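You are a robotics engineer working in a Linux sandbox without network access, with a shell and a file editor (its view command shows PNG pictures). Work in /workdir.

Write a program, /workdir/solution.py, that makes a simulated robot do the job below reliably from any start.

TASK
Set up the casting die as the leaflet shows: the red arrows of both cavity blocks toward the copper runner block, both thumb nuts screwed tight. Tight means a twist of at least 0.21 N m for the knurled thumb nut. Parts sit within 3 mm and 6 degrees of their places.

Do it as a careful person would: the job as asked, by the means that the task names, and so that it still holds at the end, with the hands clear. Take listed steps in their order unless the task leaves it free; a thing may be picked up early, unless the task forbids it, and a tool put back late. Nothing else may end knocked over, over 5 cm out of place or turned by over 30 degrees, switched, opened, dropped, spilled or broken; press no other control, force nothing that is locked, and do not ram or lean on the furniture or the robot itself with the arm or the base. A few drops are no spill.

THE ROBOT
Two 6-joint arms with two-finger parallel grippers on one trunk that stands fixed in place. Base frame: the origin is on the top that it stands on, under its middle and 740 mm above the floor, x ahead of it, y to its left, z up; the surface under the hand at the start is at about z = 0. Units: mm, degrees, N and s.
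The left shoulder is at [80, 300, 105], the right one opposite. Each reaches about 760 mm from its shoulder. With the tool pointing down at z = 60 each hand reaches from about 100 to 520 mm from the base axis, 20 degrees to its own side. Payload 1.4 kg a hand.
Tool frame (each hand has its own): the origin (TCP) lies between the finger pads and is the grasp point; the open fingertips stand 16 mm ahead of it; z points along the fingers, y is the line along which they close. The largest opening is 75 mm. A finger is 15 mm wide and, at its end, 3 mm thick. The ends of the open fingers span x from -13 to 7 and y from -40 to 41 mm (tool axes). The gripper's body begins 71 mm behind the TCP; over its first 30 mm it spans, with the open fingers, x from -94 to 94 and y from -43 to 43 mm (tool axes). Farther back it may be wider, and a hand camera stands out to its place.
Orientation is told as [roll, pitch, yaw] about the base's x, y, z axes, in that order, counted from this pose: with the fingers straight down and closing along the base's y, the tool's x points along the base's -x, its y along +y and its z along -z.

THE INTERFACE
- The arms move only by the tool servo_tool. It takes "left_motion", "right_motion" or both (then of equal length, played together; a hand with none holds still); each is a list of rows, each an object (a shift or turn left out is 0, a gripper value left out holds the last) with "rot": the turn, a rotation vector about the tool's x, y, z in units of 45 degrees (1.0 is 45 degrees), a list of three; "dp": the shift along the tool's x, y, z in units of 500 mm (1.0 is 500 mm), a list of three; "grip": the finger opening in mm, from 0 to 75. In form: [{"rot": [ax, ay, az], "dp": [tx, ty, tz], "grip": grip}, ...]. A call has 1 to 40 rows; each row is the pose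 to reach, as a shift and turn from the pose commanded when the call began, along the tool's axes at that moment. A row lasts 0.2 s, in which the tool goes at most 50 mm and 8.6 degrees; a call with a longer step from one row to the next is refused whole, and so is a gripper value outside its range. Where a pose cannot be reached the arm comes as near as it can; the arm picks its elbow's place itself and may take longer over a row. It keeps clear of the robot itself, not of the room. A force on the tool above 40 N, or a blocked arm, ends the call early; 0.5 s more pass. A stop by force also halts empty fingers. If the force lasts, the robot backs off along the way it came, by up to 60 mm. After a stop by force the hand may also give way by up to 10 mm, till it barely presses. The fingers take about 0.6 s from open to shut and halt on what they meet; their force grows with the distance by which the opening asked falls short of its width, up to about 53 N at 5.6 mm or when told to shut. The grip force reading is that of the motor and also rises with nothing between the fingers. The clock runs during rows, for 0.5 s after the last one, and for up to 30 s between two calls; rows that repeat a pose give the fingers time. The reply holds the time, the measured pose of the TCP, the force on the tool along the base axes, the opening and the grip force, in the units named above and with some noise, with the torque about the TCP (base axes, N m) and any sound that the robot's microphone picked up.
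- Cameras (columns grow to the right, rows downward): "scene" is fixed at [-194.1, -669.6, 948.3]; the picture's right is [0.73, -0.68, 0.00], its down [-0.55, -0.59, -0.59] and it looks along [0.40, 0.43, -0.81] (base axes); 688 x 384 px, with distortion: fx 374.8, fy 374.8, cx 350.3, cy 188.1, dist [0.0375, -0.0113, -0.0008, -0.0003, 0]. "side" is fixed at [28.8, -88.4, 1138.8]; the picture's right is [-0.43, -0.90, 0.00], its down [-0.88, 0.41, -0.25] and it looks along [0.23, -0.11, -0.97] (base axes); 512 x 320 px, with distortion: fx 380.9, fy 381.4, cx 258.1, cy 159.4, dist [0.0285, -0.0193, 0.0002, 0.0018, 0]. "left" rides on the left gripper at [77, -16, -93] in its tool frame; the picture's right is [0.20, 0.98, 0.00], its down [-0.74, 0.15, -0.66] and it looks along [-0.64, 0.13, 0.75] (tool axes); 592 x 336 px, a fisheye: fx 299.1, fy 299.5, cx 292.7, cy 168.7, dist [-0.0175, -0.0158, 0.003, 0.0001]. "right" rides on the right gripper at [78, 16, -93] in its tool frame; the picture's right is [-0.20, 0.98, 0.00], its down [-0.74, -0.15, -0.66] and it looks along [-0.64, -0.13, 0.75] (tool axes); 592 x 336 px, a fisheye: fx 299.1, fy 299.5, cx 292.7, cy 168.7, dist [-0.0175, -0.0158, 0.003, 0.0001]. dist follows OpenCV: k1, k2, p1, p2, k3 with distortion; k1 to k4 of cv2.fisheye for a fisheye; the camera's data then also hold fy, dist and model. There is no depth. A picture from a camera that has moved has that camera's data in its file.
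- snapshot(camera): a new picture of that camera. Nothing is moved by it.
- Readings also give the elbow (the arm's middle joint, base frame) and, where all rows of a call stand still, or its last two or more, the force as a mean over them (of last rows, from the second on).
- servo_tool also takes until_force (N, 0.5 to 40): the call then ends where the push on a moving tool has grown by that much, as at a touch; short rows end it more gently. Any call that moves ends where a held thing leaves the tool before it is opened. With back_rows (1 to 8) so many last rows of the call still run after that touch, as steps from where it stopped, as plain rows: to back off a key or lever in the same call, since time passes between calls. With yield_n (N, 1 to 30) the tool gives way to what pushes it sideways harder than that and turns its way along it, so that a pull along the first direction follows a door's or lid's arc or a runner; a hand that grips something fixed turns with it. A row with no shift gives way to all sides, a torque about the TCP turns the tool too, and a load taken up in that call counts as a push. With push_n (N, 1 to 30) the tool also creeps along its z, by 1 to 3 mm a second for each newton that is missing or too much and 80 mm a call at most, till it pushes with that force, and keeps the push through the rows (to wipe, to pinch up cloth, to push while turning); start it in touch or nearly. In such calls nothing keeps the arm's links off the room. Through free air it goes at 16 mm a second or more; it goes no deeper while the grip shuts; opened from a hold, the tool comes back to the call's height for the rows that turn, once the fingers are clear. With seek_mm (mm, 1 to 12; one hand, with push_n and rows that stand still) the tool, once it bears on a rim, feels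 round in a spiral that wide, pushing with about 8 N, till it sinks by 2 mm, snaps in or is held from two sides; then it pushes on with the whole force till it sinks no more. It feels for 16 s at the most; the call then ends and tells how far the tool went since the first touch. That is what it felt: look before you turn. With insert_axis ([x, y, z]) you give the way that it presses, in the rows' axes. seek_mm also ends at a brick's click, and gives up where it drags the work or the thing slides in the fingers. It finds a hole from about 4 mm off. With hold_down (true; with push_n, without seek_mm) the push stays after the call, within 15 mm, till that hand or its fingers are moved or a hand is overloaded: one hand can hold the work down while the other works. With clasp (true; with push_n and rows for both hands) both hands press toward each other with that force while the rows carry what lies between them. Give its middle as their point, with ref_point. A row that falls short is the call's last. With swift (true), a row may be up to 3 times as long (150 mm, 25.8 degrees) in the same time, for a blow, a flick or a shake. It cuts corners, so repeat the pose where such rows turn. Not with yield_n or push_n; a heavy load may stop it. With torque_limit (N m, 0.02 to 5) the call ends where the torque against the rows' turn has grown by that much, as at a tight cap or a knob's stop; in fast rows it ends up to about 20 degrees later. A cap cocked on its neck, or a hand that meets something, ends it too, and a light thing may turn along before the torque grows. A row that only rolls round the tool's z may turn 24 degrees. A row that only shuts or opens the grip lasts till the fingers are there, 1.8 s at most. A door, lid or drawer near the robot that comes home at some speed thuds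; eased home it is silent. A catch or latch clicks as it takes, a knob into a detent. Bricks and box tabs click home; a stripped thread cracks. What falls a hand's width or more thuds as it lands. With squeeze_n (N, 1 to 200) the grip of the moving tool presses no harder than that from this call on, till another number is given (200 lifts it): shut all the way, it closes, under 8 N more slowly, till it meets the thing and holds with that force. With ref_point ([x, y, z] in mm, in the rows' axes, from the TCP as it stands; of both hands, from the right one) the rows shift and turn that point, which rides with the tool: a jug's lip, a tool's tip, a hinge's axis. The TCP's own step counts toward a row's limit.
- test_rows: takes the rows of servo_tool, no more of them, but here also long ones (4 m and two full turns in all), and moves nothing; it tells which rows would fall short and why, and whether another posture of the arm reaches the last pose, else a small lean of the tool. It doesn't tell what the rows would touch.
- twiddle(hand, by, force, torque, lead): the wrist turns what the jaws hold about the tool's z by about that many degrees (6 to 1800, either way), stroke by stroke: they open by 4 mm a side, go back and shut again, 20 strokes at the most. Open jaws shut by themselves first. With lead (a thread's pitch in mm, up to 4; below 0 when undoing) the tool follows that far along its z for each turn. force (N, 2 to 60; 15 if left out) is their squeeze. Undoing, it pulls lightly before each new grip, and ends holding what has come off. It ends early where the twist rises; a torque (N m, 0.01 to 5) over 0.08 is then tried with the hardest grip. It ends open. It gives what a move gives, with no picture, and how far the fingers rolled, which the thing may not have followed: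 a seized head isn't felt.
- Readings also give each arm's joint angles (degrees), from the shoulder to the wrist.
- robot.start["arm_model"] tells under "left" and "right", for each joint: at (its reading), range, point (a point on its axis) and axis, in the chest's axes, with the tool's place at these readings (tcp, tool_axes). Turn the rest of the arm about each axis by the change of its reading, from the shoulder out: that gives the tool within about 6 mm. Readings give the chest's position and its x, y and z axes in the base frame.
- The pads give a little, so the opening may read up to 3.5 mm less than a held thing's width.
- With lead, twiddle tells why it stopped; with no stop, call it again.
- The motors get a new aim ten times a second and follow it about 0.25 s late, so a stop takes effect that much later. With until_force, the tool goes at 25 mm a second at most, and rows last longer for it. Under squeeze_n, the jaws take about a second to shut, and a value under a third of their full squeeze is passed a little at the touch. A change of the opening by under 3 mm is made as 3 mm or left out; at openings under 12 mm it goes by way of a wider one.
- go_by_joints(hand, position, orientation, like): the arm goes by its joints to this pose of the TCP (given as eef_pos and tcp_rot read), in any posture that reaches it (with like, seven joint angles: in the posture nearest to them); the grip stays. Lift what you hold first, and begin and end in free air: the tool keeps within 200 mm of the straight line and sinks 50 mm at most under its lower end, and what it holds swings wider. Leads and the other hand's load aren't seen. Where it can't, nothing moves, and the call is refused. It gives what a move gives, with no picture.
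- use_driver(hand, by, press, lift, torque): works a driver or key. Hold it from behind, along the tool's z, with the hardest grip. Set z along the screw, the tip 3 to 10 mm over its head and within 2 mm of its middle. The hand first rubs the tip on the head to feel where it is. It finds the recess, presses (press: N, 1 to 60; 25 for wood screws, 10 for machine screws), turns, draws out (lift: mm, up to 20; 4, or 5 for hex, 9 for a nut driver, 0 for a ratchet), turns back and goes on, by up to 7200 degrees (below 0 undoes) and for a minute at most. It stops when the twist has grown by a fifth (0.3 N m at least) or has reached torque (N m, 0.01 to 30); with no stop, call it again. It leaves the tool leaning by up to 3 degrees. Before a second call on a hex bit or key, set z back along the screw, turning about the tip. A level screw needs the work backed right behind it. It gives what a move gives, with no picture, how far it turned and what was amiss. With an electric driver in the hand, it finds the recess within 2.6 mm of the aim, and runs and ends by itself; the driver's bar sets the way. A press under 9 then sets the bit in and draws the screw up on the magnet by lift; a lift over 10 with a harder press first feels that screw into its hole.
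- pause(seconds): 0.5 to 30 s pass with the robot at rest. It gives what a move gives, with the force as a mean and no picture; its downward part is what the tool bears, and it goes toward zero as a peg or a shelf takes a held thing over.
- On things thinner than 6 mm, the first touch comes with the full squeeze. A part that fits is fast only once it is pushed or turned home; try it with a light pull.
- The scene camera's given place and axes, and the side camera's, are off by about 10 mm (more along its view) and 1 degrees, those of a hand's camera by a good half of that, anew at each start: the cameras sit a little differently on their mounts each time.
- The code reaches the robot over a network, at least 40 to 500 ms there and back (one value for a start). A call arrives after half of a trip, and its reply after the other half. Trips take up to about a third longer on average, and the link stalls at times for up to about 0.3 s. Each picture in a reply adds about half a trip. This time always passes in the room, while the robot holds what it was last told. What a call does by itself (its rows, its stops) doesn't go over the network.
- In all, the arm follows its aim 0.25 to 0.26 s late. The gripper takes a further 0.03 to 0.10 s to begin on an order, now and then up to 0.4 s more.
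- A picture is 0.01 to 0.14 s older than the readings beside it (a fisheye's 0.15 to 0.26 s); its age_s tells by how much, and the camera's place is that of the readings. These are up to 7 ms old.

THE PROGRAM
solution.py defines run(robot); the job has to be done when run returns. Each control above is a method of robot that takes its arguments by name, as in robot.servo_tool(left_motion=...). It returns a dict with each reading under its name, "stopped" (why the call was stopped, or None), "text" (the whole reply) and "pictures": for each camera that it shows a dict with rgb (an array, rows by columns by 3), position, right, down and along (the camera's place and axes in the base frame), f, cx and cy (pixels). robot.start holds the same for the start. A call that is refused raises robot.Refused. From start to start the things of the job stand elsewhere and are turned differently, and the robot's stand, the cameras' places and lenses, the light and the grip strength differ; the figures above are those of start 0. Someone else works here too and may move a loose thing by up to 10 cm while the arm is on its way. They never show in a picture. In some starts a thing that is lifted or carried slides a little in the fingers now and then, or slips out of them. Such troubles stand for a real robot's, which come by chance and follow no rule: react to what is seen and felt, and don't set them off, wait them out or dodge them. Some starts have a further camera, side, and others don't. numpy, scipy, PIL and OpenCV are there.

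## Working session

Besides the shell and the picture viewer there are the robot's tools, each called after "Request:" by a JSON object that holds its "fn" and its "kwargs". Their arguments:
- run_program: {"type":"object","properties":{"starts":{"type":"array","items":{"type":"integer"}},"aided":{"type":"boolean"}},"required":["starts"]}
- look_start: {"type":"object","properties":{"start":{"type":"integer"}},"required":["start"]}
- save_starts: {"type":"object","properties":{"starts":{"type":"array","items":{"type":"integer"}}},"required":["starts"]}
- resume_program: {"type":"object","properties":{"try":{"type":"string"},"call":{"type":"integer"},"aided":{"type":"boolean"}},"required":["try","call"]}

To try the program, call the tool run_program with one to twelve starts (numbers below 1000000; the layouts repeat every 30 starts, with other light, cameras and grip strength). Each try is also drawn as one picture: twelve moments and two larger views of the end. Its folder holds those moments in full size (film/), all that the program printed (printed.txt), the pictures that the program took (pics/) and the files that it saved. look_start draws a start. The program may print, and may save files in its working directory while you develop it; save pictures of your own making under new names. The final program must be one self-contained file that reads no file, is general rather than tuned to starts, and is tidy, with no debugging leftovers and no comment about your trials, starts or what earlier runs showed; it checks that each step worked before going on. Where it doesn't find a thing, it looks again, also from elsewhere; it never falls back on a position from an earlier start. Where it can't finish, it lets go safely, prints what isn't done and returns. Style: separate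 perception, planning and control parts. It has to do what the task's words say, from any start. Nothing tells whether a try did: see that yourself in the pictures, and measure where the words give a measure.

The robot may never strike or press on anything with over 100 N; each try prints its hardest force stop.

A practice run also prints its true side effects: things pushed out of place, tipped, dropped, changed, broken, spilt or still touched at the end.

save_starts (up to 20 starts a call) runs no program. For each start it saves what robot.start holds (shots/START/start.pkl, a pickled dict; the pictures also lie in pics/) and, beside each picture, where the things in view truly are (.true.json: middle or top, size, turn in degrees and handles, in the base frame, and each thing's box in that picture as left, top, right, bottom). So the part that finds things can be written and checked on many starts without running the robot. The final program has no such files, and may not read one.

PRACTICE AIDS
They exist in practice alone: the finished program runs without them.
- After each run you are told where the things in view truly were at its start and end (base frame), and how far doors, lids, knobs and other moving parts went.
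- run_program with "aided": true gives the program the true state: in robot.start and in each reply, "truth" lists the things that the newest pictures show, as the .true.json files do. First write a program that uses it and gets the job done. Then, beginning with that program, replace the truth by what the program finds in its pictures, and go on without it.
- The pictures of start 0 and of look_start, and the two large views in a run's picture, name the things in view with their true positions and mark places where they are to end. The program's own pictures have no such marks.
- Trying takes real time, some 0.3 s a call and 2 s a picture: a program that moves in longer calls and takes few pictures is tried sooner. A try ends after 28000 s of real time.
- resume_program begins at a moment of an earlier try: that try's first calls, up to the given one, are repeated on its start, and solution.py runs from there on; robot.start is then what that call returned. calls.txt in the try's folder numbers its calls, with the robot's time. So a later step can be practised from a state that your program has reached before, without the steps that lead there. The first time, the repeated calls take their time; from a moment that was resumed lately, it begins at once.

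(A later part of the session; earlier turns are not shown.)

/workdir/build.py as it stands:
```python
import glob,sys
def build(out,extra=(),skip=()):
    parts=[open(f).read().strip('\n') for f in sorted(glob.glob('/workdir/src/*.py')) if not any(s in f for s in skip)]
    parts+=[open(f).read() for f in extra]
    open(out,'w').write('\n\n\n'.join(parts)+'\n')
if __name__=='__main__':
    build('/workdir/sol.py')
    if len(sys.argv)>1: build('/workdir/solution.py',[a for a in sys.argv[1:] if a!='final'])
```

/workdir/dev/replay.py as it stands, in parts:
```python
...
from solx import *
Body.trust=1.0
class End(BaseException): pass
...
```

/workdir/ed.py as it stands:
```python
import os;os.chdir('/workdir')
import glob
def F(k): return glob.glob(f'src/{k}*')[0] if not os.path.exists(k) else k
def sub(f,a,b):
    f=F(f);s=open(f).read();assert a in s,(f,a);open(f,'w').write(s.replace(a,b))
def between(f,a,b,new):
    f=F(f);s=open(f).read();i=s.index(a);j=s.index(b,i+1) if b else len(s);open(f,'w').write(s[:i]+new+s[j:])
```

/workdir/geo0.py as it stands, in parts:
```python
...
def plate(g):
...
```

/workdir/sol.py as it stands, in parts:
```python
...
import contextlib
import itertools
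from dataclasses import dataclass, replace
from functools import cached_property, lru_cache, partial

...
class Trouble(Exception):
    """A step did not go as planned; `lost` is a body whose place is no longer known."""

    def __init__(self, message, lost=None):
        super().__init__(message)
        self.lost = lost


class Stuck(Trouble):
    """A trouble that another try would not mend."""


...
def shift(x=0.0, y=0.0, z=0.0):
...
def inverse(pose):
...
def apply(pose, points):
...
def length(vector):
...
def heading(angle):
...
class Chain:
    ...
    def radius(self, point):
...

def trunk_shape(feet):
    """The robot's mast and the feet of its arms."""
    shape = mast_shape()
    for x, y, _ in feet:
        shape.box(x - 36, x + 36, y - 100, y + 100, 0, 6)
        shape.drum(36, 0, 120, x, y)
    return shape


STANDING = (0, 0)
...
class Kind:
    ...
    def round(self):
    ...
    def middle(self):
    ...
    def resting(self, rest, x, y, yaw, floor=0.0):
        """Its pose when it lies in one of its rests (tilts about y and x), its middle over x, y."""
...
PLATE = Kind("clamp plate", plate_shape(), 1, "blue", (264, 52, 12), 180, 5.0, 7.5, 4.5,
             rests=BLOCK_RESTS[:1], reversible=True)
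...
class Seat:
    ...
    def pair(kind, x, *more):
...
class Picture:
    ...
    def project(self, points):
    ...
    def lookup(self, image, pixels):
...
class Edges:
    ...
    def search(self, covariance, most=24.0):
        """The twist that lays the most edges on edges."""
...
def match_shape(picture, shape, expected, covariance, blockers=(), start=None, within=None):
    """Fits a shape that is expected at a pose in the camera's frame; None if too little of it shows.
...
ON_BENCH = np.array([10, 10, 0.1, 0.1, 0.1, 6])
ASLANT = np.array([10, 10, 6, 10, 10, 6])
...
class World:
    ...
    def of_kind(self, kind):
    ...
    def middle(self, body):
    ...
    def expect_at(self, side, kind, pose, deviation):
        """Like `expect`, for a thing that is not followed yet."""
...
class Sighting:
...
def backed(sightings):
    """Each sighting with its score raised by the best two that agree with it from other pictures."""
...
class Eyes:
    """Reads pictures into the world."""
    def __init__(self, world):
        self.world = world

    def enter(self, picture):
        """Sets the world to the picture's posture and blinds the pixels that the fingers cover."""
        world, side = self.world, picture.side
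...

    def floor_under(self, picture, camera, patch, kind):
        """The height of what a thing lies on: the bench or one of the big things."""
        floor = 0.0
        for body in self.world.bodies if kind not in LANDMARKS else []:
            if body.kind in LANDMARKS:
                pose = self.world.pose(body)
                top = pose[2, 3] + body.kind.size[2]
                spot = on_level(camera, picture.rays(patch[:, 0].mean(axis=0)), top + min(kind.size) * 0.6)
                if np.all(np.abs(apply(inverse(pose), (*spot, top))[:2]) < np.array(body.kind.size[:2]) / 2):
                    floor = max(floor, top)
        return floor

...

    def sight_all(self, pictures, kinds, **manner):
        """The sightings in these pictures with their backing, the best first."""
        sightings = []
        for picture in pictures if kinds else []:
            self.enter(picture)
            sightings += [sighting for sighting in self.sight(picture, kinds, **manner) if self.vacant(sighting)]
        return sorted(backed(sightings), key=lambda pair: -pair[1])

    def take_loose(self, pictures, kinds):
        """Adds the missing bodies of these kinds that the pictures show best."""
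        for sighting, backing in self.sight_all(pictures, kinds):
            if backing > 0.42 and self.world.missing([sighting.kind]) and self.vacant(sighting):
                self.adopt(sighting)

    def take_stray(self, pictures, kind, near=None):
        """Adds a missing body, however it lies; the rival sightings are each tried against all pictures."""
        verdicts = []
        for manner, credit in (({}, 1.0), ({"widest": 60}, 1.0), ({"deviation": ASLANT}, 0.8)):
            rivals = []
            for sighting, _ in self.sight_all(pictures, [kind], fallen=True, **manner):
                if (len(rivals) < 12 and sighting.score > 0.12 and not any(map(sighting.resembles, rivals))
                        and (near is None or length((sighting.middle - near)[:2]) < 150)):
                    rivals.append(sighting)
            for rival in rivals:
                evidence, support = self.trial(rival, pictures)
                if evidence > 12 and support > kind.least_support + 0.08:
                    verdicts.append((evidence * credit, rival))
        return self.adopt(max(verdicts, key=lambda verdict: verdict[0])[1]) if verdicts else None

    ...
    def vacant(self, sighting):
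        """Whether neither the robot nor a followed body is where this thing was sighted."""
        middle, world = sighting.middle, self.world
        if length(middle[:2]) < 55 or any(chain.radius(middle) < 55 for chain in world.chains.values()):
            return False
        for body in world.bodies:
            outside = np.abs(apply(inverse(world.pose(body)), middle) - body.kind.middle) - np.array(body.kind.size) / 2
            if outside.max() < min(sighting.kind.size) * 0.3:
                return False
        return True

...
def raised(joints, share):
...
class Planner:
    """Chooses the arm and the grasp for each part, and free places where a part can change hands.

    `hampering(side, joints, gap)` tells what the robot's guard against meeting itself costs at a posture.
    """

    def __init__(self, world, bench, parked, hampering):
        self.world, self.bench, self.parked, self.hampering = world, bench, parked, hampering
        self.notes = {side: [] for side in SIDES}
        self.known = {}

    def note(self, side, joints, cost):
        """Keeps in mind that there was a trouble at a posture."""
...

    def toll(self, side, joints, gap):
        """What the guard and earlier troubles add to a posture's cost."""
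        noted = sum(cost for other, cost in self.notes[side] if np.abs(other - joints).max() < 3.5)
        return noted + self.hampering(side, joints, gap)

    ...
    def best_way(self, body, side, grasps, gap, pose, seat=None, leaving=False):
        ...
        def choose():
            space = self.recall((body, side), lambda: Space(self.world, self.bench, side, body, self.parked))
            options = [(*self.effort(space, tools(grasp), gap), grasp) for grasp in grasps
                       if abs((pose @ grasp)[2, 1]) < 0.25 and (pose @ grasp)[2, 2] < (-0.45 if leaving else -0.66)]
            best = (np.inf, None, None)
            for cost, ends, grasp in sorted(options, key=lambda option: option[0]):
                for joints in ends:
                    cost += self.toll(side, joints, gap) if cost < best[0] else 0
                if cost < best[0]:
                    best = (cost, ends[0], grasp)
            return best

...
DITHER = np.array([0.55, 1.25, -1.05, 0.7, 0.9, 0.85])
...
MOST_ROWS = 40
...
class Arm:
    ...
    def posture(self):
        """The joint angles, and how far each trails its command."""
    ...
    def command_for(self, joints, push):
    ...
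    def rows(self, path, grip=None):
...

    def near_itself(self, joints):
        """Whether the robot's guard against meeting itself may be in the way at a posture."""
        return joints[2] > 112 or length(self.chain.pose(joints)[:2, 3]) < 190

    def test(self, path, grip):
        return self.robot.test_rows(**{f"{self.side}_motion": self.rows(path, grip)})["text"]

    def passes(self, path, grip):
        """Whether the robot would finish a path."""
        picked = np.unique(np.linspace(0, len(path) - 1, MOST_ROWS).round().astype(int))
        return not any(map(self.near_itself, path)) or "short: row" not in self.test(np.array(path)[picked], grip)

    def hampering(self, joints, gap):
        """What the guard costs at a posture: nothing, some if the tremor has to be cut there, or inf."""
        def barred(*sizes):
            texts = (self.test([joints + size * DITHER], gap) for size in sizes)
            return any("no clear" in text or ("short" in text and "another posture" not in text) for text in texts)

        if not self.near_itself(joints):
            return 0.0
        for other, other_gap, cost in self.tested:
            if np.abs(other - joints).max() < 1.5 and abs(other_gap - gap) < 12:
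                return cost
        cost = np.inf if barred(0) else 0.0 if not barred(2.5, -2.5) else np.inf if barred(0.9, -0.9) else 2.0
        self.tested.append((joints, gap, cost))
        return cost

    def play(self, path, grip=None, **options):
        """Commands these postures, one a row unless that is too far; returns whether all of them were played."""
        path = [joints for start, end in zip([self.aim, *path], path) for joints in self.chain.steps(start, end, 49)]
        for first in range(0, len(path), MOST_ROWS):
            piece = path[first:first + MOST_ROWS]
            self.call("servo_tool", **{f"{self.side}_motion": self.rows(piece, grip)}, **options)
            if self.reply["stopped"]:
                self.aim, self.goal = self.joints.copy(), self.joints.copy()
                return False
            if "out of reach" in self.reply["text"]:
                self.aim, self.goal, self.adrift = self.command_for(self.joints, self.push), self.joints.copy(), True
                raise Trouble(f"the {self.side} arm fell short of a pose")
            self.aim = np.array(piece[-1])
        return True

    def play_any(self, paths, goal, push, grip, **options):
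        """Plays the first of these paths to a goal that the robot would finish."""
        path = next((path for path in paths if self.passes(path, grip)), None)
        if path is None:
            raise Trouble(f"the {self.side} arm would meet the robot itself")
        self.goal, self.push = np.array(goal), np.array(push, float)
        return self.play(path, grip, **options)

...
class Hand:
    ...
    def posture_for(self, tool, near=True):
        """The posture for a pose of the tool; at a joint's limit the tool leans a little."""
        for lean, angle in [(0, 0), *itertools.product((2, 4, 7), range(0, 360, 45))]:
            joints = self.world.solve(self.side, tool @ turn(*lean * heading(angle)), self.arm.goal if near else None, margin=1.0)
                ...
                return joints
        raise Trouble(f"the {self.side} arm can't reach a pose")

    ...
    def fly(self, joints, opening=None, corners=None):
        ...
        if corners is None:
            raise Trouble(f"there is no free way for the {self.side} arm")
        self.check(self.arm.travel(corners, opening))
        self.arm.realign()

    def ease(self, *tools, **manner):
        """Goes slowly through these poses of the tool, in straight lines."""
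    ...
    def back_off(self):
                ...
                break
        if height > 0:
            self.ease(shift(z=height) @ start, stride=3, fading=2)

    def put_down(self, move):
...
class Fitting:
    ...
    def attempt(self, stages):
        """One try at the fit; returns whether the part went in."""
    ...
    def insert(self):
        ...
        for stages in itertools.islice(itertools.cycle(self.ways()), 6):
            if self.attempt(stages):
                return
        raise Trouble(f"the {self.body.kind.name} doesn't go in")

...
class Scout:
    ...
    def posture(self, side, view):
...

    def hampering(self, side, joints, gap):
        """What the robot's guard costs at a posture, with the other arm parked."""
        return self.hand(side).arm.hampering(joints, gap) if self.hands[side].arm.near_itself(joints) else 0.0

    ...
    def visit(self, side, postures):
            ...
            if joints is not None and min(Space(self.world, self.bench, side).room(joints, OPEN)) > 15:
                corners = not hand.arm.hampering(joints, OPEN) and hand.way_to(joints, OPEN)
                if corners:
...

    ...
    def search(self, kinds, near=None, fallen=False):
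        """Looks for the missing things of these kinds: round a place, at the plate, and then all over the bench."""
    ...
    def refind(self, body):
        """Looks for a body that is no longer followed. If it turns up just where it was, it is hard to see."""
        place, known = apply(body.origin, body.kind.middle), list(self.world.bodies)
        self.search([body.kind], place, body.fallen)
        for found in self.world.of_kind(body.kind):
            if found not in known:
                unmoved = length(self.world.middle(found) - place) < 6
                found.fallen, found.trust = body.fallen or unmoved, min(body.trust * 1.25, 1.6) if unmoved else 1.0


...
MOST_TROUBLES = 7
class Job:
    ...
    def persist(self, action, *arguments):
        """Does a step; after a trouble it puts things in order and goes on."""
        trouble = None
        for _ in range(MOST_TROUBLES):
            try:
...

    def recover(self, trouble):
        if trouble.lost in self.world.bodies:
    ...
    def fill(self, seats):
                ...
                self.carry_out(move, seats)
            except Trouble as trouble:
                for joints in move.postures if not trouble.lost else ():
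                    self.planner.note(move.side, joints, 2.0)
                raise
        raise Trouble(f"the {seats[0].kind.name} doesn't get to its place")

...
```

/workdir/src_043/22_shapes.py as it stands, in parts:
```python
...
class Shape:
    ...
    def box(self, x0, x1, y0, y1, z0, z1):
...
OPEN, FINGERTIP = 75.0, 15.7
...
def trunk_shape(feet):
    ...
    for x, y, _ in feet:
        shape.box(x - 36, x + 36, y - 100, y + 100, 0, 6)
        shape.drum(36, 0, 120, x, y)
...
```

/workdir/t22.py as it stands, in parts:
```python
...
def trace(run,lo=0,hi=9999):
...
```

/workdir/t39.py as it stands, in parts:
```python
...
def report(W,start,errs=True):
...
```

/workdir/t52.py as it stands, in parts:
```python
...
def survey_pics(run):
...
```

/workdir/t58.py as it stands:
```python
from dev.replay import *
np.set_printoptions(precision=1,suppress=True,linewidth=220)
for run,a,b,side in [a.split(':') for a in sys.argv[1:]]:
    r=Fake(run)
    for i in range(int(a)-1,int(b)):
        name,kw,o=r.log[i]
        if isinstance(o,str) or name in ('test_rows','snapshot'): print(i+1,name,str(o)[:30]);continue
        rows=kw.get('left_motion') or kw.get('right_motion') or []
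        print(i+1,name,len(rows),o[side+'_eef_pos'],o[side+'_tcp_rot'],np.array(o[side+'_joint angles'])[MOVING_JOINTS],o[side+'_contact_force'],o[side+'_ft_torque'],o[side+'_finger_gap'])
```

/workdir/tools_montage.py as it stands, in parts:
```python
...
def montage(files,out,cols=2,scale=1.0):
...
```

View /workdir/v/f.png

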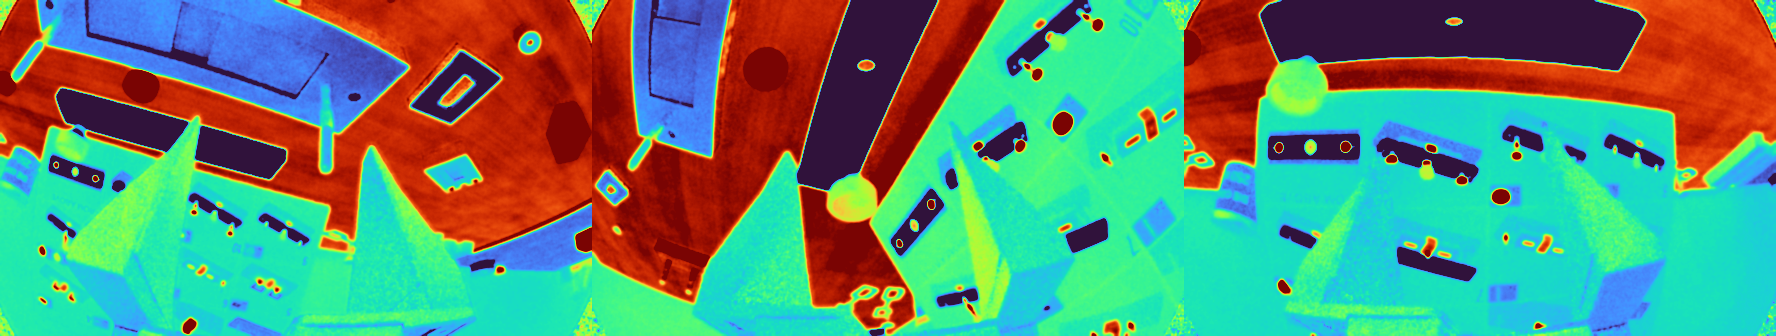

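```bash
cd /workdir && export OMP_NUM_THREADS=1 && python3 - <<'E'
from ed import *
# troubles
sub('00','''    """A step did not go as planned; `lost` is a body whose place is no longer known."""

''','''    """A step did not go as planned; `lost` is a body whose place is no longer known."""
    gravity = 1.0

''')
sub('00','''class Stuck(Trouble):''','''class Barred(Trouble):
    """There is no room for a move, or the robot's guard against meeting itself doesn't allow it."""
    gravity = 0.25


class Stuck(Trouble):''')
sub('00','import itertools\n','import itertools\nimport re\n')
# arm
between('60','    def near_itself','    def play(','''    def near_itself(self, joints):
        """Whether the robot's guard against meeting itself may be in the way at a posture."""
        place = self.chain.pose(joints)[:2, 3]
        return joints[2] > 112 or length(place) < 200 or length(place - self.chain.foot[:2] * (1, -1)) < 330

    def test(self, path, grip):
        """The indices of the rows that would fall short, and whether the last one can't be reached at all."""
        text = self.robot.test_rows(**{f"{self.side}_motion": self.rows(path, grip)})["text"]
        short = re.search(r"short: row ([\\d, ]+)", text)
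        return [int(number) - 1 for number in re.findall(r"\\d+", short[1])] if short else [], "no clear" in text

    def passes(self, path, grip):
        """Whether the robot would finish a path."""
        picked = np.unique(np.linspace(0, len(path) - 1, MOST_ROWS).round().astype(int))
        return not any(map(self.near_itself, path)) or not self.test(np.array(path)[picked], grip)[0]

    def hampering(self, joints):
        """What the guard costs at a posture: nothing, some if the tremor has to be cut there, or inf."""
        if not self.near_itself(joints):
            return 0.0
        for other, cost in self.tested:
            if np.abs(other - joints).max() < 1.5:
                return cost
        way = [raised(self.aim, 0.5), *np.linspace(raised(self.aim, 1), raised(joints, 1), 12),
               *(raised(joints, share) for share in (0.7, 0.4, 0.2, 0.1))]
        wide, narrow = ([joints + size * DITHER, joints, joints - size * DITHER, joints] for size in (2.5, 1.1))
        short, barred = self.test([self.command_for(row, np.zeros(3)) for row in way + narrow + wide], OPEN)
        astray = short and short[0] < len(way) - 3
        cost = np.inf if barred or (short and not astray and short[0] < len(way + narrow)) else 2.0 * bool(short)
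        self.tested.append((joints, cost))
        return cost

''')
sub('60','raise Trouble(f"the {self.side} arm fell short','raise Barred(f"the {self.side} arm fell short')
sub('60','raise Trouble(f"the {self.side} arm would meet','raise Barred(f"the {self.side} arm would meet')
sub('62','raise Trouble(f"there is no free way','raise Barred(f"there is no free way')
sub('62','raise Trouble(f"the {self.side} arm can\'t reach','raise Barred(f"the {self.side} arm can\'t reach')
sub('62','''        if height > 0:
            self.ease(shift(z=height) @ start, stride=3, fading=2)
''','''        for aside in [(0, 0), *(10 * heading(angle) for angle in range(0, 360, 45))] if height > 0 else []:
            with contextlib.suppress(Barred):
                return self.ease(shift(*aside, height) @ start, stride=3, fading=2)
''')
sub('64','''            if self.attempt(stages):
                return
''','''            with contextlib.suppress(Barred):
                if self.attempt(stages):
                    return
''')
sub('68','''    def hampering(self, side, joints, gap):''','''    def hampering(self, side, joints):''')
sub('68','arm.hampering(joints, gap) if','arm.hampering(joints) if')
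sub('68','hand.arm.hampering(joints, OPEN)','hand.arm.hampering(joints)')
sub('52','`hampering(side, joints, gap)`','`hampering(side, joints)`')
sub('52','def toll(self, side, joints, gap):','def toll(self, side, joints):')
sub('52','return noted + self.hampering(side, joints, gap)','return noted + self.hampering(side, joints)')
sub('52','self.toll(side, joints, gap)','self.toll(side, joints)')
between('70','''        trouble = None
        for _ in range(MOST_TROUBLES):''','    def recover','''        trouble, patience = None, MOST_TROUBLES
        while patience > 0:
            try:
                if trouble:
                    self.recover(trouble)
                return action(*arguments)
            except Stuck:
                raise
            except Trouble as caught:
                print(f"Trouble: {caught}")
                trouble, patience = caught, patience - caught.gravity
        raise trouble

''')
sub('70','''            except Trouble as trouble:
                for joints in move.postures if not trouble.lost else ():
                    self.planner.note(move.side, joints, 2.0)
                raise
''','''            except Barred:
                self.planner.note(move.side, move.postures[move.body.parent == move.side], np.inf)
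                raise
            except Trouble as trouble:
                for joints in move.postures if not trouble.lost else ():
                    self.planner.note(move.side, joints, 2.0)
                raise
''')
# eyes
sub('38','''        self.world = world

    def enter''','''        self.world = world
        self.doubted = []        # places where nothing is to be sighted

    def enter''')
sub('38','''    def floor_under(''','''    def sight_riders(self, picture, kinds):
        """The round things that may stand on the loose plate, even where they blend with what is behind them."""
        world, sightings = self.world, []
        camera, colours = world.camera(picture.side)[0], picture.colours(picture.grey)
        spots = [apply(world.pose(plate), (x, y, 0)) for plate in world.of_kind(PLATE) if not plate.fitted
                 for x in range(-126, 127, 14) for y in range(-21, 22, 14)]
        for kind, spot in itertools.product((kind for kind in kinds if kind.round), spots):
            pose = kind.resting(STANDING, *spot[:2], 0, PLATE.size[2])
            pixels = picture.project(apply(inverse(camera) @ pose, kind.shape.probes))
            if length(spot - camera[:3, 3]) < 400 and picture.lookup(colours[kind.colour], pixels).mean() > 0.6:
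                match = match_shape(picture, kind.shape, *world.expect_at(picture.side, kind, pose, ON_BENCH), within=2)
                if match:
                    pose = kind.resting(STANDING, *(camera @ match.view)[:2, 3], 0, PLATE.size[2])
                    sightings.append(Sighting(kind, STANDING, pose, match.support * match.seen, picture, match, ON_BENCH))
        return sightings

    def floor_under(''')
between('38','    def sight_all','    def take_loose','''    def sight_all(self, pictures, kinds, sight):
        """The sightings in these pictures with their backing, the best first."""
        sightings = []
        for picture in pictures if kinds else []:
            self.enter(picture)
            sightings += filter(self.vacant, sight(picture, kinds))
        return sorted(backed(sightings), key=lambda pair: -pair[1])

''')
sub('38','in self.sight_all(pictures, kinds):','in self.sight_all(pictures, kinds, self.sight):')
sub('38','''        for manner, credit in (({}, 1.0), ({"widest": 60}, 1.0), ({"deviation": ASLANT}, 0.8)):
            rivals = []
            for sighting, _ in self.sight_all(pictures, [kind], fallen=True, **manner):''','''        fallen = partial(self.sight, fallen=True)
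        for sight, credit in ((fallen, 1.0), (partial(fallen, widest=60), 1.0), (partial(fallen, deviation=ASLANT), 0.8),
                              (self.sight_riders, 1.0)):
            rivals = []
            for sighting, _ in self.sight_all(pictures, [kind], sight):''')
sub('38','''        if length(middle[:2]) < 55 or any(chain.radius(middle) < 55 for chain in world.chains.values()):
            return False
''','''        if length(middle[:2]) < 55 or any(length(middle - place) < 25 for place in self.doubted):
            return False
        for chain in world.chains.values():
            if chain.radius(middle) < 55 or np.all(np.abs(middle - chain.foot)[:2] < FOOT_PLATE + 4):
                return False
''')
sub('22','''        shape.box(x - 36, x + 36, y - 100, y + 100, 0, 6)''','''        shape.box(x - FOOT_PLATE[0], x + FOOT_PLATE[0], y - FOOT_PLATE[1], y + FOOT_PLATE[1], 0, 6)''')
sub('68','''        """Looks for a body that is no longer followed. If it turns up just where it was, it is hard to see."""
        place, known = apply(body.origin, body.kind.middle), list(self.world.bodies)
        self.search([body.kind], place, body.fallen)
''','''        """Looks for a body that is no longer followed.

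        If it turns up just where it was, it is hard to see. If that goes on, what is there may be something else.
        """
        place, known = apply(body.origin, body.kind.middle), list(self.world.bodies)
        for self.eyes.doubted in [[place]] * (body.trust > 1.3) + [[]]:
            self.search([body.kind], place, body.fallen)
''')
E
grep -n "^[A-Z_]* = " src/22_shapes.py; grep -rn "sight_all\|hampering" dev/*.py t20.py t62.py t64.py | head
```

```text
164:ARROW_SPOTS = np.array([[28.0, 16.5, 20.0], [28.0, -16.5, 20.0]])
211:FINGER_BACK = np.array([[6.67, 2.88, 15.36], [6.81, 7.55, -11.87], [6.91, 25.95, -56.09]])
212:FINGER_PAD = np.array([[6.58, 0.05, 15.75], [-4.35, -0.04, 15.6], [-17.18, 0.02, 1.8], [-72.06, 3.55, -59.98]])
dev/x10.py:10:            if not m or m.cost>11 or job.scout.hand(m.side).arm.hampering(m.postures[0],m.opening): continue
```

```bash
cd /workdir && export OMP_NUM_THREADS=1 && python3 - <<'E'
from ed import *
sub('68','''        for self.eyes.doubted in [[place]] * (body.trust > 1.3) + [[]]:
            self.search([body.kind], place, body.fallen)
''','''        if body.trust > 1.3:
            with self.eyes.doubting(place):
                self.search([body.kind], place, body.fallen)
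        self.search([body.kind], place, body.fallen)
''')
sub('38','''        self.world = world
        self.doubted = []        # places where nothing is to be sighted
''','''        self.world, self.doubted = world, []

    @contextlib.contextmanager
    def doubting(self, place):
        """In here nothing is sighted at this place."""
        self.doubted = [place]
        try:
            yield
        finally:
            self.doubted = []
''')
sub('22','def trunk_shape','''FOOT_PLATE = np.array([36, 100])    # half its size


def trunk_shape''')
sub('dev/x10.py','hampering(m.postures[0],m.opening)','hampering(m.postures[0])')
sub('dev/replay.py','Body.trust=1.0','Body.trust=1.0;Eyes.doubted=[]')
E
python3 build.py && python3 lint.py | tail -3; cat > t69.py <<'E'
from t52 import *
import time
f=Eyes.trial
def g(s,si,p):
    r=f(s,si,p);print('  trial',si.kind.name,si.rest,si.middle.round(),round(si.score,2),np.round(r,2));return r
Eyes.trial=g
t=time.time();job,pics=survey_pics(sys.argv[1]);report(job.world,int(sys.argv[1].split('start')[1]),False);print(time.time()-t)
E
python3 t69.py 043_start94
```

```text
attrs never read {'force'}
foreign attrs ['Refused', 'T', 'any', 'append', 'argmax', 'argmin', 'as_euler', 'as_matrix', 'as_rotvec', 'astype', 'choice', 'cholesky', 'clip', 'contextmanager', 'copy', 'default_rng', 'equations', 'findall', 'get', 'inv', 'items', 'join', 'lstsq', 'max', 'min', 'norm', 'normal', 'permutation', 'random', 'remove', 'reshape', 'simplices', 'snapshot', 'start', 'stop', 'sum', 'suppress', 'test_rows', 'tobytes', 'tolist', 'values', 'vertices']
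long 45 lines 2955
  trial pouring cone (0, 0) [ 466. -281.   30.] 0.77 [90.06  0.73]
  clamp plate [ 438.37 -173.61    6.04] 92 0 [ 2.37 -0.61  0.04]
  bolster [ 286.96 -161.78   11.04] 90 0 None
  pin stand [ 321.3  -568.85   10.81] 0 0 None
  guide pillar [ 236.59 -568.52   34.47] 0 0 [ 4.59 -1.52 -0.53]
  guide pillar [ 286.47 -568.63   34.51] 0 0 [ 4.47 -1.63 -0.49]
  cover block [ 146.98 -436.2     6.  ] 47 0 [ 3.98 -2.2  -0.  ]
  cover block [242.57  29.68   6.03] 7 0 [ 0.57 -2.32  0.03]
  slot core [191.11 -62.6    9.62] 145 0 [ 1.11 -2.6  -0.38]
  copper runner block [187.   175.34  18.95] 142 0 [-1.   -2.66 -0.05]
  thumb nut [ 367.43 -200.04    6.97] 0 0 [ 2.43 -1.04 -0.03]
  thumb nut [ 430.26 -403.65    7.  ] 0 0 [ 3.26 -0.65 -0.  ]
  slot core [ 111.83 -156.9     9.53] 140 0 [ 1.83 -2.9  -0.47]
  thick washer [ 115.53 -560.48    5.84] 0 0 [ 4.53 -2.48 -0.16]
  thick washer [166.42  38.12   5.8 ] 0 0 [ 0.42 -2.88 -0.2 ]
  cavity block [323.28 126.67   9.96] 73 0 [-0.72 -1.33 -0.04]
  sprue bush [ 398.61 -518.53   12.  ] 0 0 [ 3.61 -0.53 -0.  ]
  cavity block [ 398.29 -681.23   10.01] 142 0 [5.29 0.77 0.01]
  pouring cone [ 466.49 -279.97   30.  ] 0 0 [ 2.49 -0.97  0.  ]
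missing []
24.065139532089233
```

```bash
cd /workdir && export OMP_NUM_THREADS=1 && head -26 runs/043_start70/trace.txt | cut -c1-160; cat src/26_die.py; ls runs/043_start70/my_*; python3 t58.py 043_start70:290:303:left
```

```text
266 TAKE copper runner block left pitch 20 tilt 0  cost 7.9 5.1 seat [293.5 236.9 -0.0]
  270 look 2 / 2 0.49/1.00   gap 48.0 w 0.0
  273 look 2 / 2 0.55/1.00   gap 48.0 w 0.0
  276 look 2 / 2 0.57/1.00   gap 48.0 w 0.0
  283 look 4 / 4 0.66/0.55 0.78/0.82  [0.5 -0.2 39.2 0.1 0.8 1.0] gap 27.8 w 5.0
  287 look 4 / 4 0.65/0.55 0.77/0.82  [-1.8 1.9 14.2 1.4 6.6 -0.9] gap 27.8 w 5.2
  289 look 4 / 4 0.58/0.56 0.75/0.76  [-3.8 -4.2 21.1 -8.2 8.1 -0.1] gap 27.8 w 5.2
  291 look 4 / 4 0.69/0.55 0.78/0.77  [-2.9 -1.2 18.7 -2.4 7.4 -0.5] gap 27.8 w 4.8
    292 stage [-3.9 -1.3 13.6 -4.4 8.6 -0.1] [0.8 1.1 -5.0]
    293 stage [1.7 5.9 6.2 -3.8 7.4 -0.5] [0.7 -1.1 -3.2]
    294 stage [-0.2 -1.2 6.4 -2.1 8.2 0.1] [-1.8 -0.4 -4.1]
    295 stage [6.5 -0.3 5.3 -1.8 6.6 0.0] [-0.4 -2.3 -1.5]
    296 stage [8.3 2.7 3.2 0.0 -1.3 -0.2] [-0.8 5.1 -3.8]
    297 stage [7.5 3.6 2.9 0.1 -1.4 -0.2] [-0.9 -0.1 0.4]
  298 look 4 / 4 0.60/0.50 0.78/0.82  [8.0 3.7 3.4 0.1 -1.6 -0.3] gap 27.8 w 4.8
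  attempt False [8.0 5.0]
  301 look 4 / 4 0.66/0.55 0.78/0.81  [-3.0 2.8 18.7 4.7 7.7 -0.1] gap 27.8 w 4.7
  303 look 4 / 4 0.67/0.55 0.76/0.81  [-2.2 2.3 19.8 4.7 7.8 0.0] gap 27.8 w 4.7
    304 stage [-2.8 2.3 13.0 5.0 8.2 -0.0] [0.3 0.1 -5.4]
    305 stage [4.5 -6.1 9.1 4.5 7.2 0.8] [-0.4 -0.1 -3.5]
    306 stage [-3.1 1.3 12.6 1.6 9.0 0.2] [0.3 -0.3 -2.8]
    307 stage [10.0 -0.6 7.2 1.2 6.4 0.6] [-0.2 0.6 -2.1]
    308 stage [10.2 -0.4 5.6 0.7 -1.0 0.7] [0.2 3.1 -3.1]
  attempt False [8.0 -5.0]
  310 SHORT row 9: the arm would meet the other arm; short by 6.0 mm and 2.0 degrees
310 TROUBLE the left arm fell short of a pose
# ======================================================================================
# Models: the die
# ======================================================================================


@dataclass
class Stage:
    """A moment of fitting a part, told in the frame of its seat."""
    place: tuple
    lean: tuple = (0, 0)         # how far its sides toward x and y are lowered, in degrees
    push: tuple = (0, 0, 0)
    stay: int = 0
    ceiling: float = np.inf      # a part that is still higher than this afterwards is caught on something

    @property
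    def pose(self):
        return shift(*self.place) @ turn(-self.lean[1], self.lean[0])

    def mapped(self, matrix, lean_share):
        return replace(self, place=(*matrix @ self.place[:2], self.place[2]), lean=lean_share * matrix @ self.lean,
                       push=(*matrix @ self.push[:2], self.push[2]))


def entry(height, lean, slide, back=2.0):
    """The fits are close and have no lead-in. So the part comes down leaning and a little short of its
    place, its low edge dips in, and it is slid on till the walls have lined it up."""
    return [Stage((*-back * np.sign(slide), height - 3.5), lean, stay=1),
            Stage((0, 0, height - 2), lean, (*slide, -2.5), 6)]


def upright(height, slide=(0, 0)):
    return [Stage((0, 0, height), (0, 0), (*slide, -2.5), 2, height + 3.5)]


def home(ceiling=1.8):
    return [Stage((0, 0, 0), (0, 0), (0, 0, -5), 4, ceiling)]


def centred():
    """The end of a loose fit, where nothing but the hand keeps the part in the middle."""
    return home(np.inf) + [Stage((0, 0, 0), (0, 0), (0, 0, -0.7), 4, 3)]


EITHER_SIDE = [np.diag([1, y]) for y in (1, -1)]
ANY_CORNER = [np.diag([x, y]) for x in (1, -1) for y in (1, -1)]
ANY_WAY = [turn(z=angle)[:2, :2] for angle in range(0, 360, 45)]


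@dataclass(eq=False)
class Seat:
    """A part's place on the bolster. Its x points toward the middle of the die."""
    kind: Kind
    x: float
    z: float
    lane: list                   # points that lead down to just over the die
    stages: list
    variants: list               # the mirrorings and turns in which the stages can be played
    body: object = None

    @property
    def pose(self):
        return flat(self.x, 0, 180 if self.x > 0 else 0, self.z)


def leaflet():
    """The steps of the leaflet after the bolster, each with the seats that it fills."""
    def pair(kind, x, *more):
        return [Seat(kind, x, *more), Seat(kind, -x, *more)]

    against_copper = [Stage((0, -2, 11), (0, 5), (1, 0, 0), 2), Stage((0, -2, 5), (0, 5), (1, 0, -1.5)),
                      Stage((0, 0, 4), (0, 5), (0.7, 2, -2.5), 6)]
    onto_stud = entry(30, (-12, 0), (1.0, 0), 2.0) + upright(24, (0.5, 0))
    return [
        [Seat(COPPER, 0, 10, [(0, 0, 40), (0, 0, 22)],
              entry(12, (8, 5), (0.5, 2)) + entry(6, (8, 1), (2, 0.5), 1.0) + upright(1, (1, 0)) + home(), ANY_CORNER)],
        pair(CAVITY, 49.5, 16, [(14, 0, 56), (-4, 0, 44), (-4, 0, 17)], against_copper + upright(1) + home(), EITHER_SIDE),
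        pair(CORE, 49.5, 28, [(0, 0, 38), (0, 0, 18)],
             entry(5.8, (4, 10), (1.3, 1.3), 1.5) + upright(1, (0.5, 0.5)) + home(), ANY_CORNER),
        pair(COVER, 49.5, 36, [(9, 0, 34), (0, 0, 22)], [Stage((-0.5, 0, 9), (-3.5, 0), (0, 0, -2), 4)] + home(), EITHER_SIDE[:1]),
        pair(PILLAR, PILLAR_X, 6, [(-10, 0, 42), (0, 0, 26)],
             entry(16, (10, 0), (1.0, 0), 2.0) + upright(10, (0.5, 0)) + home(4), ANY_WAY),
        [Seat(PLATE, 0, 48, [(0, 0, 62), (0, 0, 52)],
              entry(42, (0, -9), (0, 2), 1.5) + upright(34, (0, 0.7)) + upright(15) + home(), EITHER_SIDE)],
        [Seat(BUSH, 0, 48, [(0, 0, 45), (0, 0, 21)], entry(12, (8, 0), (0.7, 0), 1.0) + upright(5) + centred(), ANY_WAY)],
        [Seat(CONE, 0, 65, [(0, 0, 38), (0, 0, 17)], entry(7, (6, 0), (0.7, 0), 1.0) + upright(1) + centred(), ANY_WAY)],
        pair(WASHER, STUD_X, 60, [(0, 0, 50), (0, 0, 39)], onto_stud + centred(), ANY_WAY),
        pair(NUT, STUD_X, 72, [(0, 0, 38), (0, 0, 27)], entry(18, (-10, 0), (1.0, 0), 2.0) + upright(12) + upright(6.5), ANY_WAY),
    ]
runs/043_start70/my_270.png
runs/043_start70/my_273.png
runs/043_start70/my_276.png
runs/043_start70/my_283.png
runs/043_start70/my_287.png
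runs/043_start70/my_289.png
runs/043_start70/my_291.png
runs/043_start70/my_298.png
runs/043_start70/my_301.png
runs/043_start70/my_303.png
290 servo_tool 27 [183.7, -156.0, 75.2] [12.2, 26.3, -172.4] [ 88.9  35.8  78.3  55.5 117.  -88.9] [-0.5, -1.2, -5.6] [0.01, 0.0, 0.05] 27.8
291 snapshot {'stopped': None, 'text': 'tak
292 servo_tool 14 [181.4, -156.0, 69.0] [13.7, 28.0, -171.2] [ 89.7  35.8  80.6  52.6 119.1 -87.7] [0.8, 1.1, -5.0] [0.07, 0.09, -0.01] 27.8
293 servo_tool 10 [174.9, -151.4, 62.1] [12.3, 27.6, -172.3] [ 90.4  35.8  81.7  52.9 118.5 -87.3] [0.7, -1.1, -3.2] [0.04, -0.05, 0.0] 27.8
294 servo_tool 16 [183.0, -153.0, 62.1] [12.8, 25.8, -171.7] [ 88.8  35.4  81.8  52.  116.7 -88.4] [-1.8, -0.4, -4.1] [0.01, -0.07, 0.0] 27.8
295 servo_tool 10 [182.0, -147.2, 61.0] [11.0, 25.8, -172.6] [ 88.9  35.3  81.8  53.7 116.4 -88.4] [-0.4, -2.3, -1.5] [-0.06, -0.12, 0.02] 27.8
296 servo_tool 31 [180.3, -150.8, 59.3] [2.0, 24.6, -176.8] [ 88.6  42.8  68.5  67.4 114.7 -88.9] [-0.8, 5.1, -3.8] [0.0, -0.06, 0.0] 27.8
297 servo_tool 11 [179.6, -151.6, 59.0] [1.8, 24.5, -176.9] [ 88.7  43.1  67.9  67.8 114.6 -88.9] [-0.9, -0.1, 0.4] [0.1, 0.12, 0.0] 27.8
298 snapshot {'stopped': None, 'text': 'tak
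299 servo_tool 9 [181.4, -158.8, 74.3] [3.4, 24.0, -176.1] [ 88.3  43.3  63.9  70.  114.1 -89.1] [0.6, 2.6, -5.2] [-0.04, 0.04, -0.02] 27.8
300 servo_tool 39 [184.3, -155.9, 74.8] [11.6, 19.2, -172.9] [ 86.6  35.   76.6  57.4 109.6 -90.2] [0.6, -2.6, -5.5] [-0.01, -0.01, -0.05] 27.8
301 snapshot {'stopped': None, 'text': 'tak
302 servo_tool 20 [184.9, -155.1, 75.7] [11.7, 19.2, -172.8] [ 86.5  34.7  76.9  57.3 109.5 -90.2] [-0.9, -1.1, -5.5] [0.01, -0.04, 0.01] 27.8
303 snapshot {'stopped': None, 'text': 'tak
```

```bash
cd /workdir && python3 -c "
from tools_montage import montage
import cv2
montage([cv2.resize(cv2.imread(f'runs/043_start70/my_{n}.png'),None,fx=.7,fy=.7,interpolation=cv2.INTER_AREA) for n in (283,291,298,303)],'v/f.png',2,1)"
```

```text
(no output)
```

View /workdir/v/f.png

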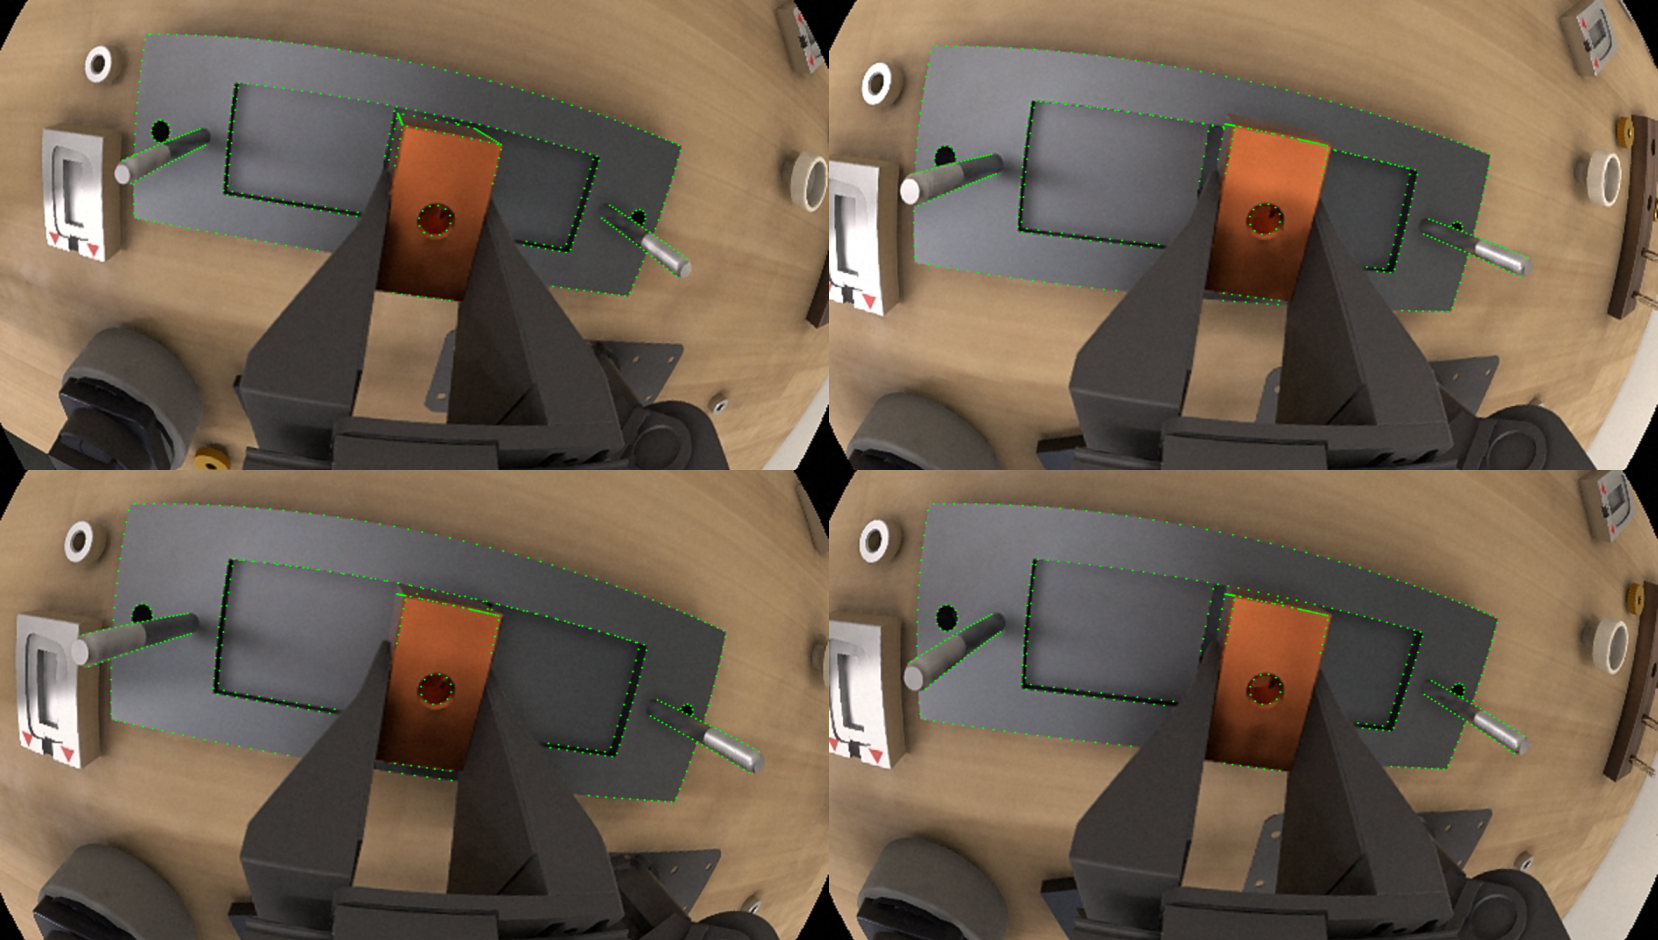

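```bash
cd /workdir && cat > t70.py <<'E'
import sys,glob,collections,re
S=collections.defaultdict(list)
for pat in sys.argv[1:]:
  for f in sorted(glob.glob(f'runs/{pat}*/trace.txt')):
    kind=None;n=0
    for l in open(f):
        m=re.match(r'\d+ TAKE (.*?) (left|right)',l)
        if m:
            if n: S[kind].append((-n,f[5:-10]))
            kind=m[1];n=0
        if 'attempt' in l:
            n+=1
            if 'True' in l: S[kind].append((n,f[5:-10]));n=0
    if n: S[kind].append((-n,f[5:-10]))
for k,v in S.items(): print(k,dict(collections.Counter(n for n,_ in v)),[x for x in v if x[0]<0 or x[0]>2])
E
python3 t70.py 040 041 042 043
```

```text
copper runner block {1: 22, -2: 1} [(-2, '043_start70')]
cavity block {1: 42, 2: 2} []
slot core {1: 37, 4: 1, 2: 5} [(4, '042_start76')]
cover block {1: 38, 5: 1} [(5, '042_start69')]
guide pillar {1: 36} []
clamp plate {1: 17, 2: 1} []
sprue bush {1: 17, 2: 1} []
pouring cone {1: 17} []
thick washer {1: 34} []
thumb nut {1: 33} []
```

```bash
cd /workdir && export OMP_NUM_THREADS=1 && timeout 500 python3 t20.py 2 10 2>&1 | tail -40; python3 build.py dev/rec.py dev/dbg.py; rm -rf src_045; cp -r src src_045; df -h /workdir | tail -1; du -sh runs
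```

```text
2 30s cop:lp10c11s3R0 cav:lp0c12s2R0 nut:lp0c12s3R0
10 37s cor:lp30c15s8 cov:rp30c10s5 nut:rp37c14s4R0
/dev/vda        252G   15G   67G  19% /
14G	runs
```

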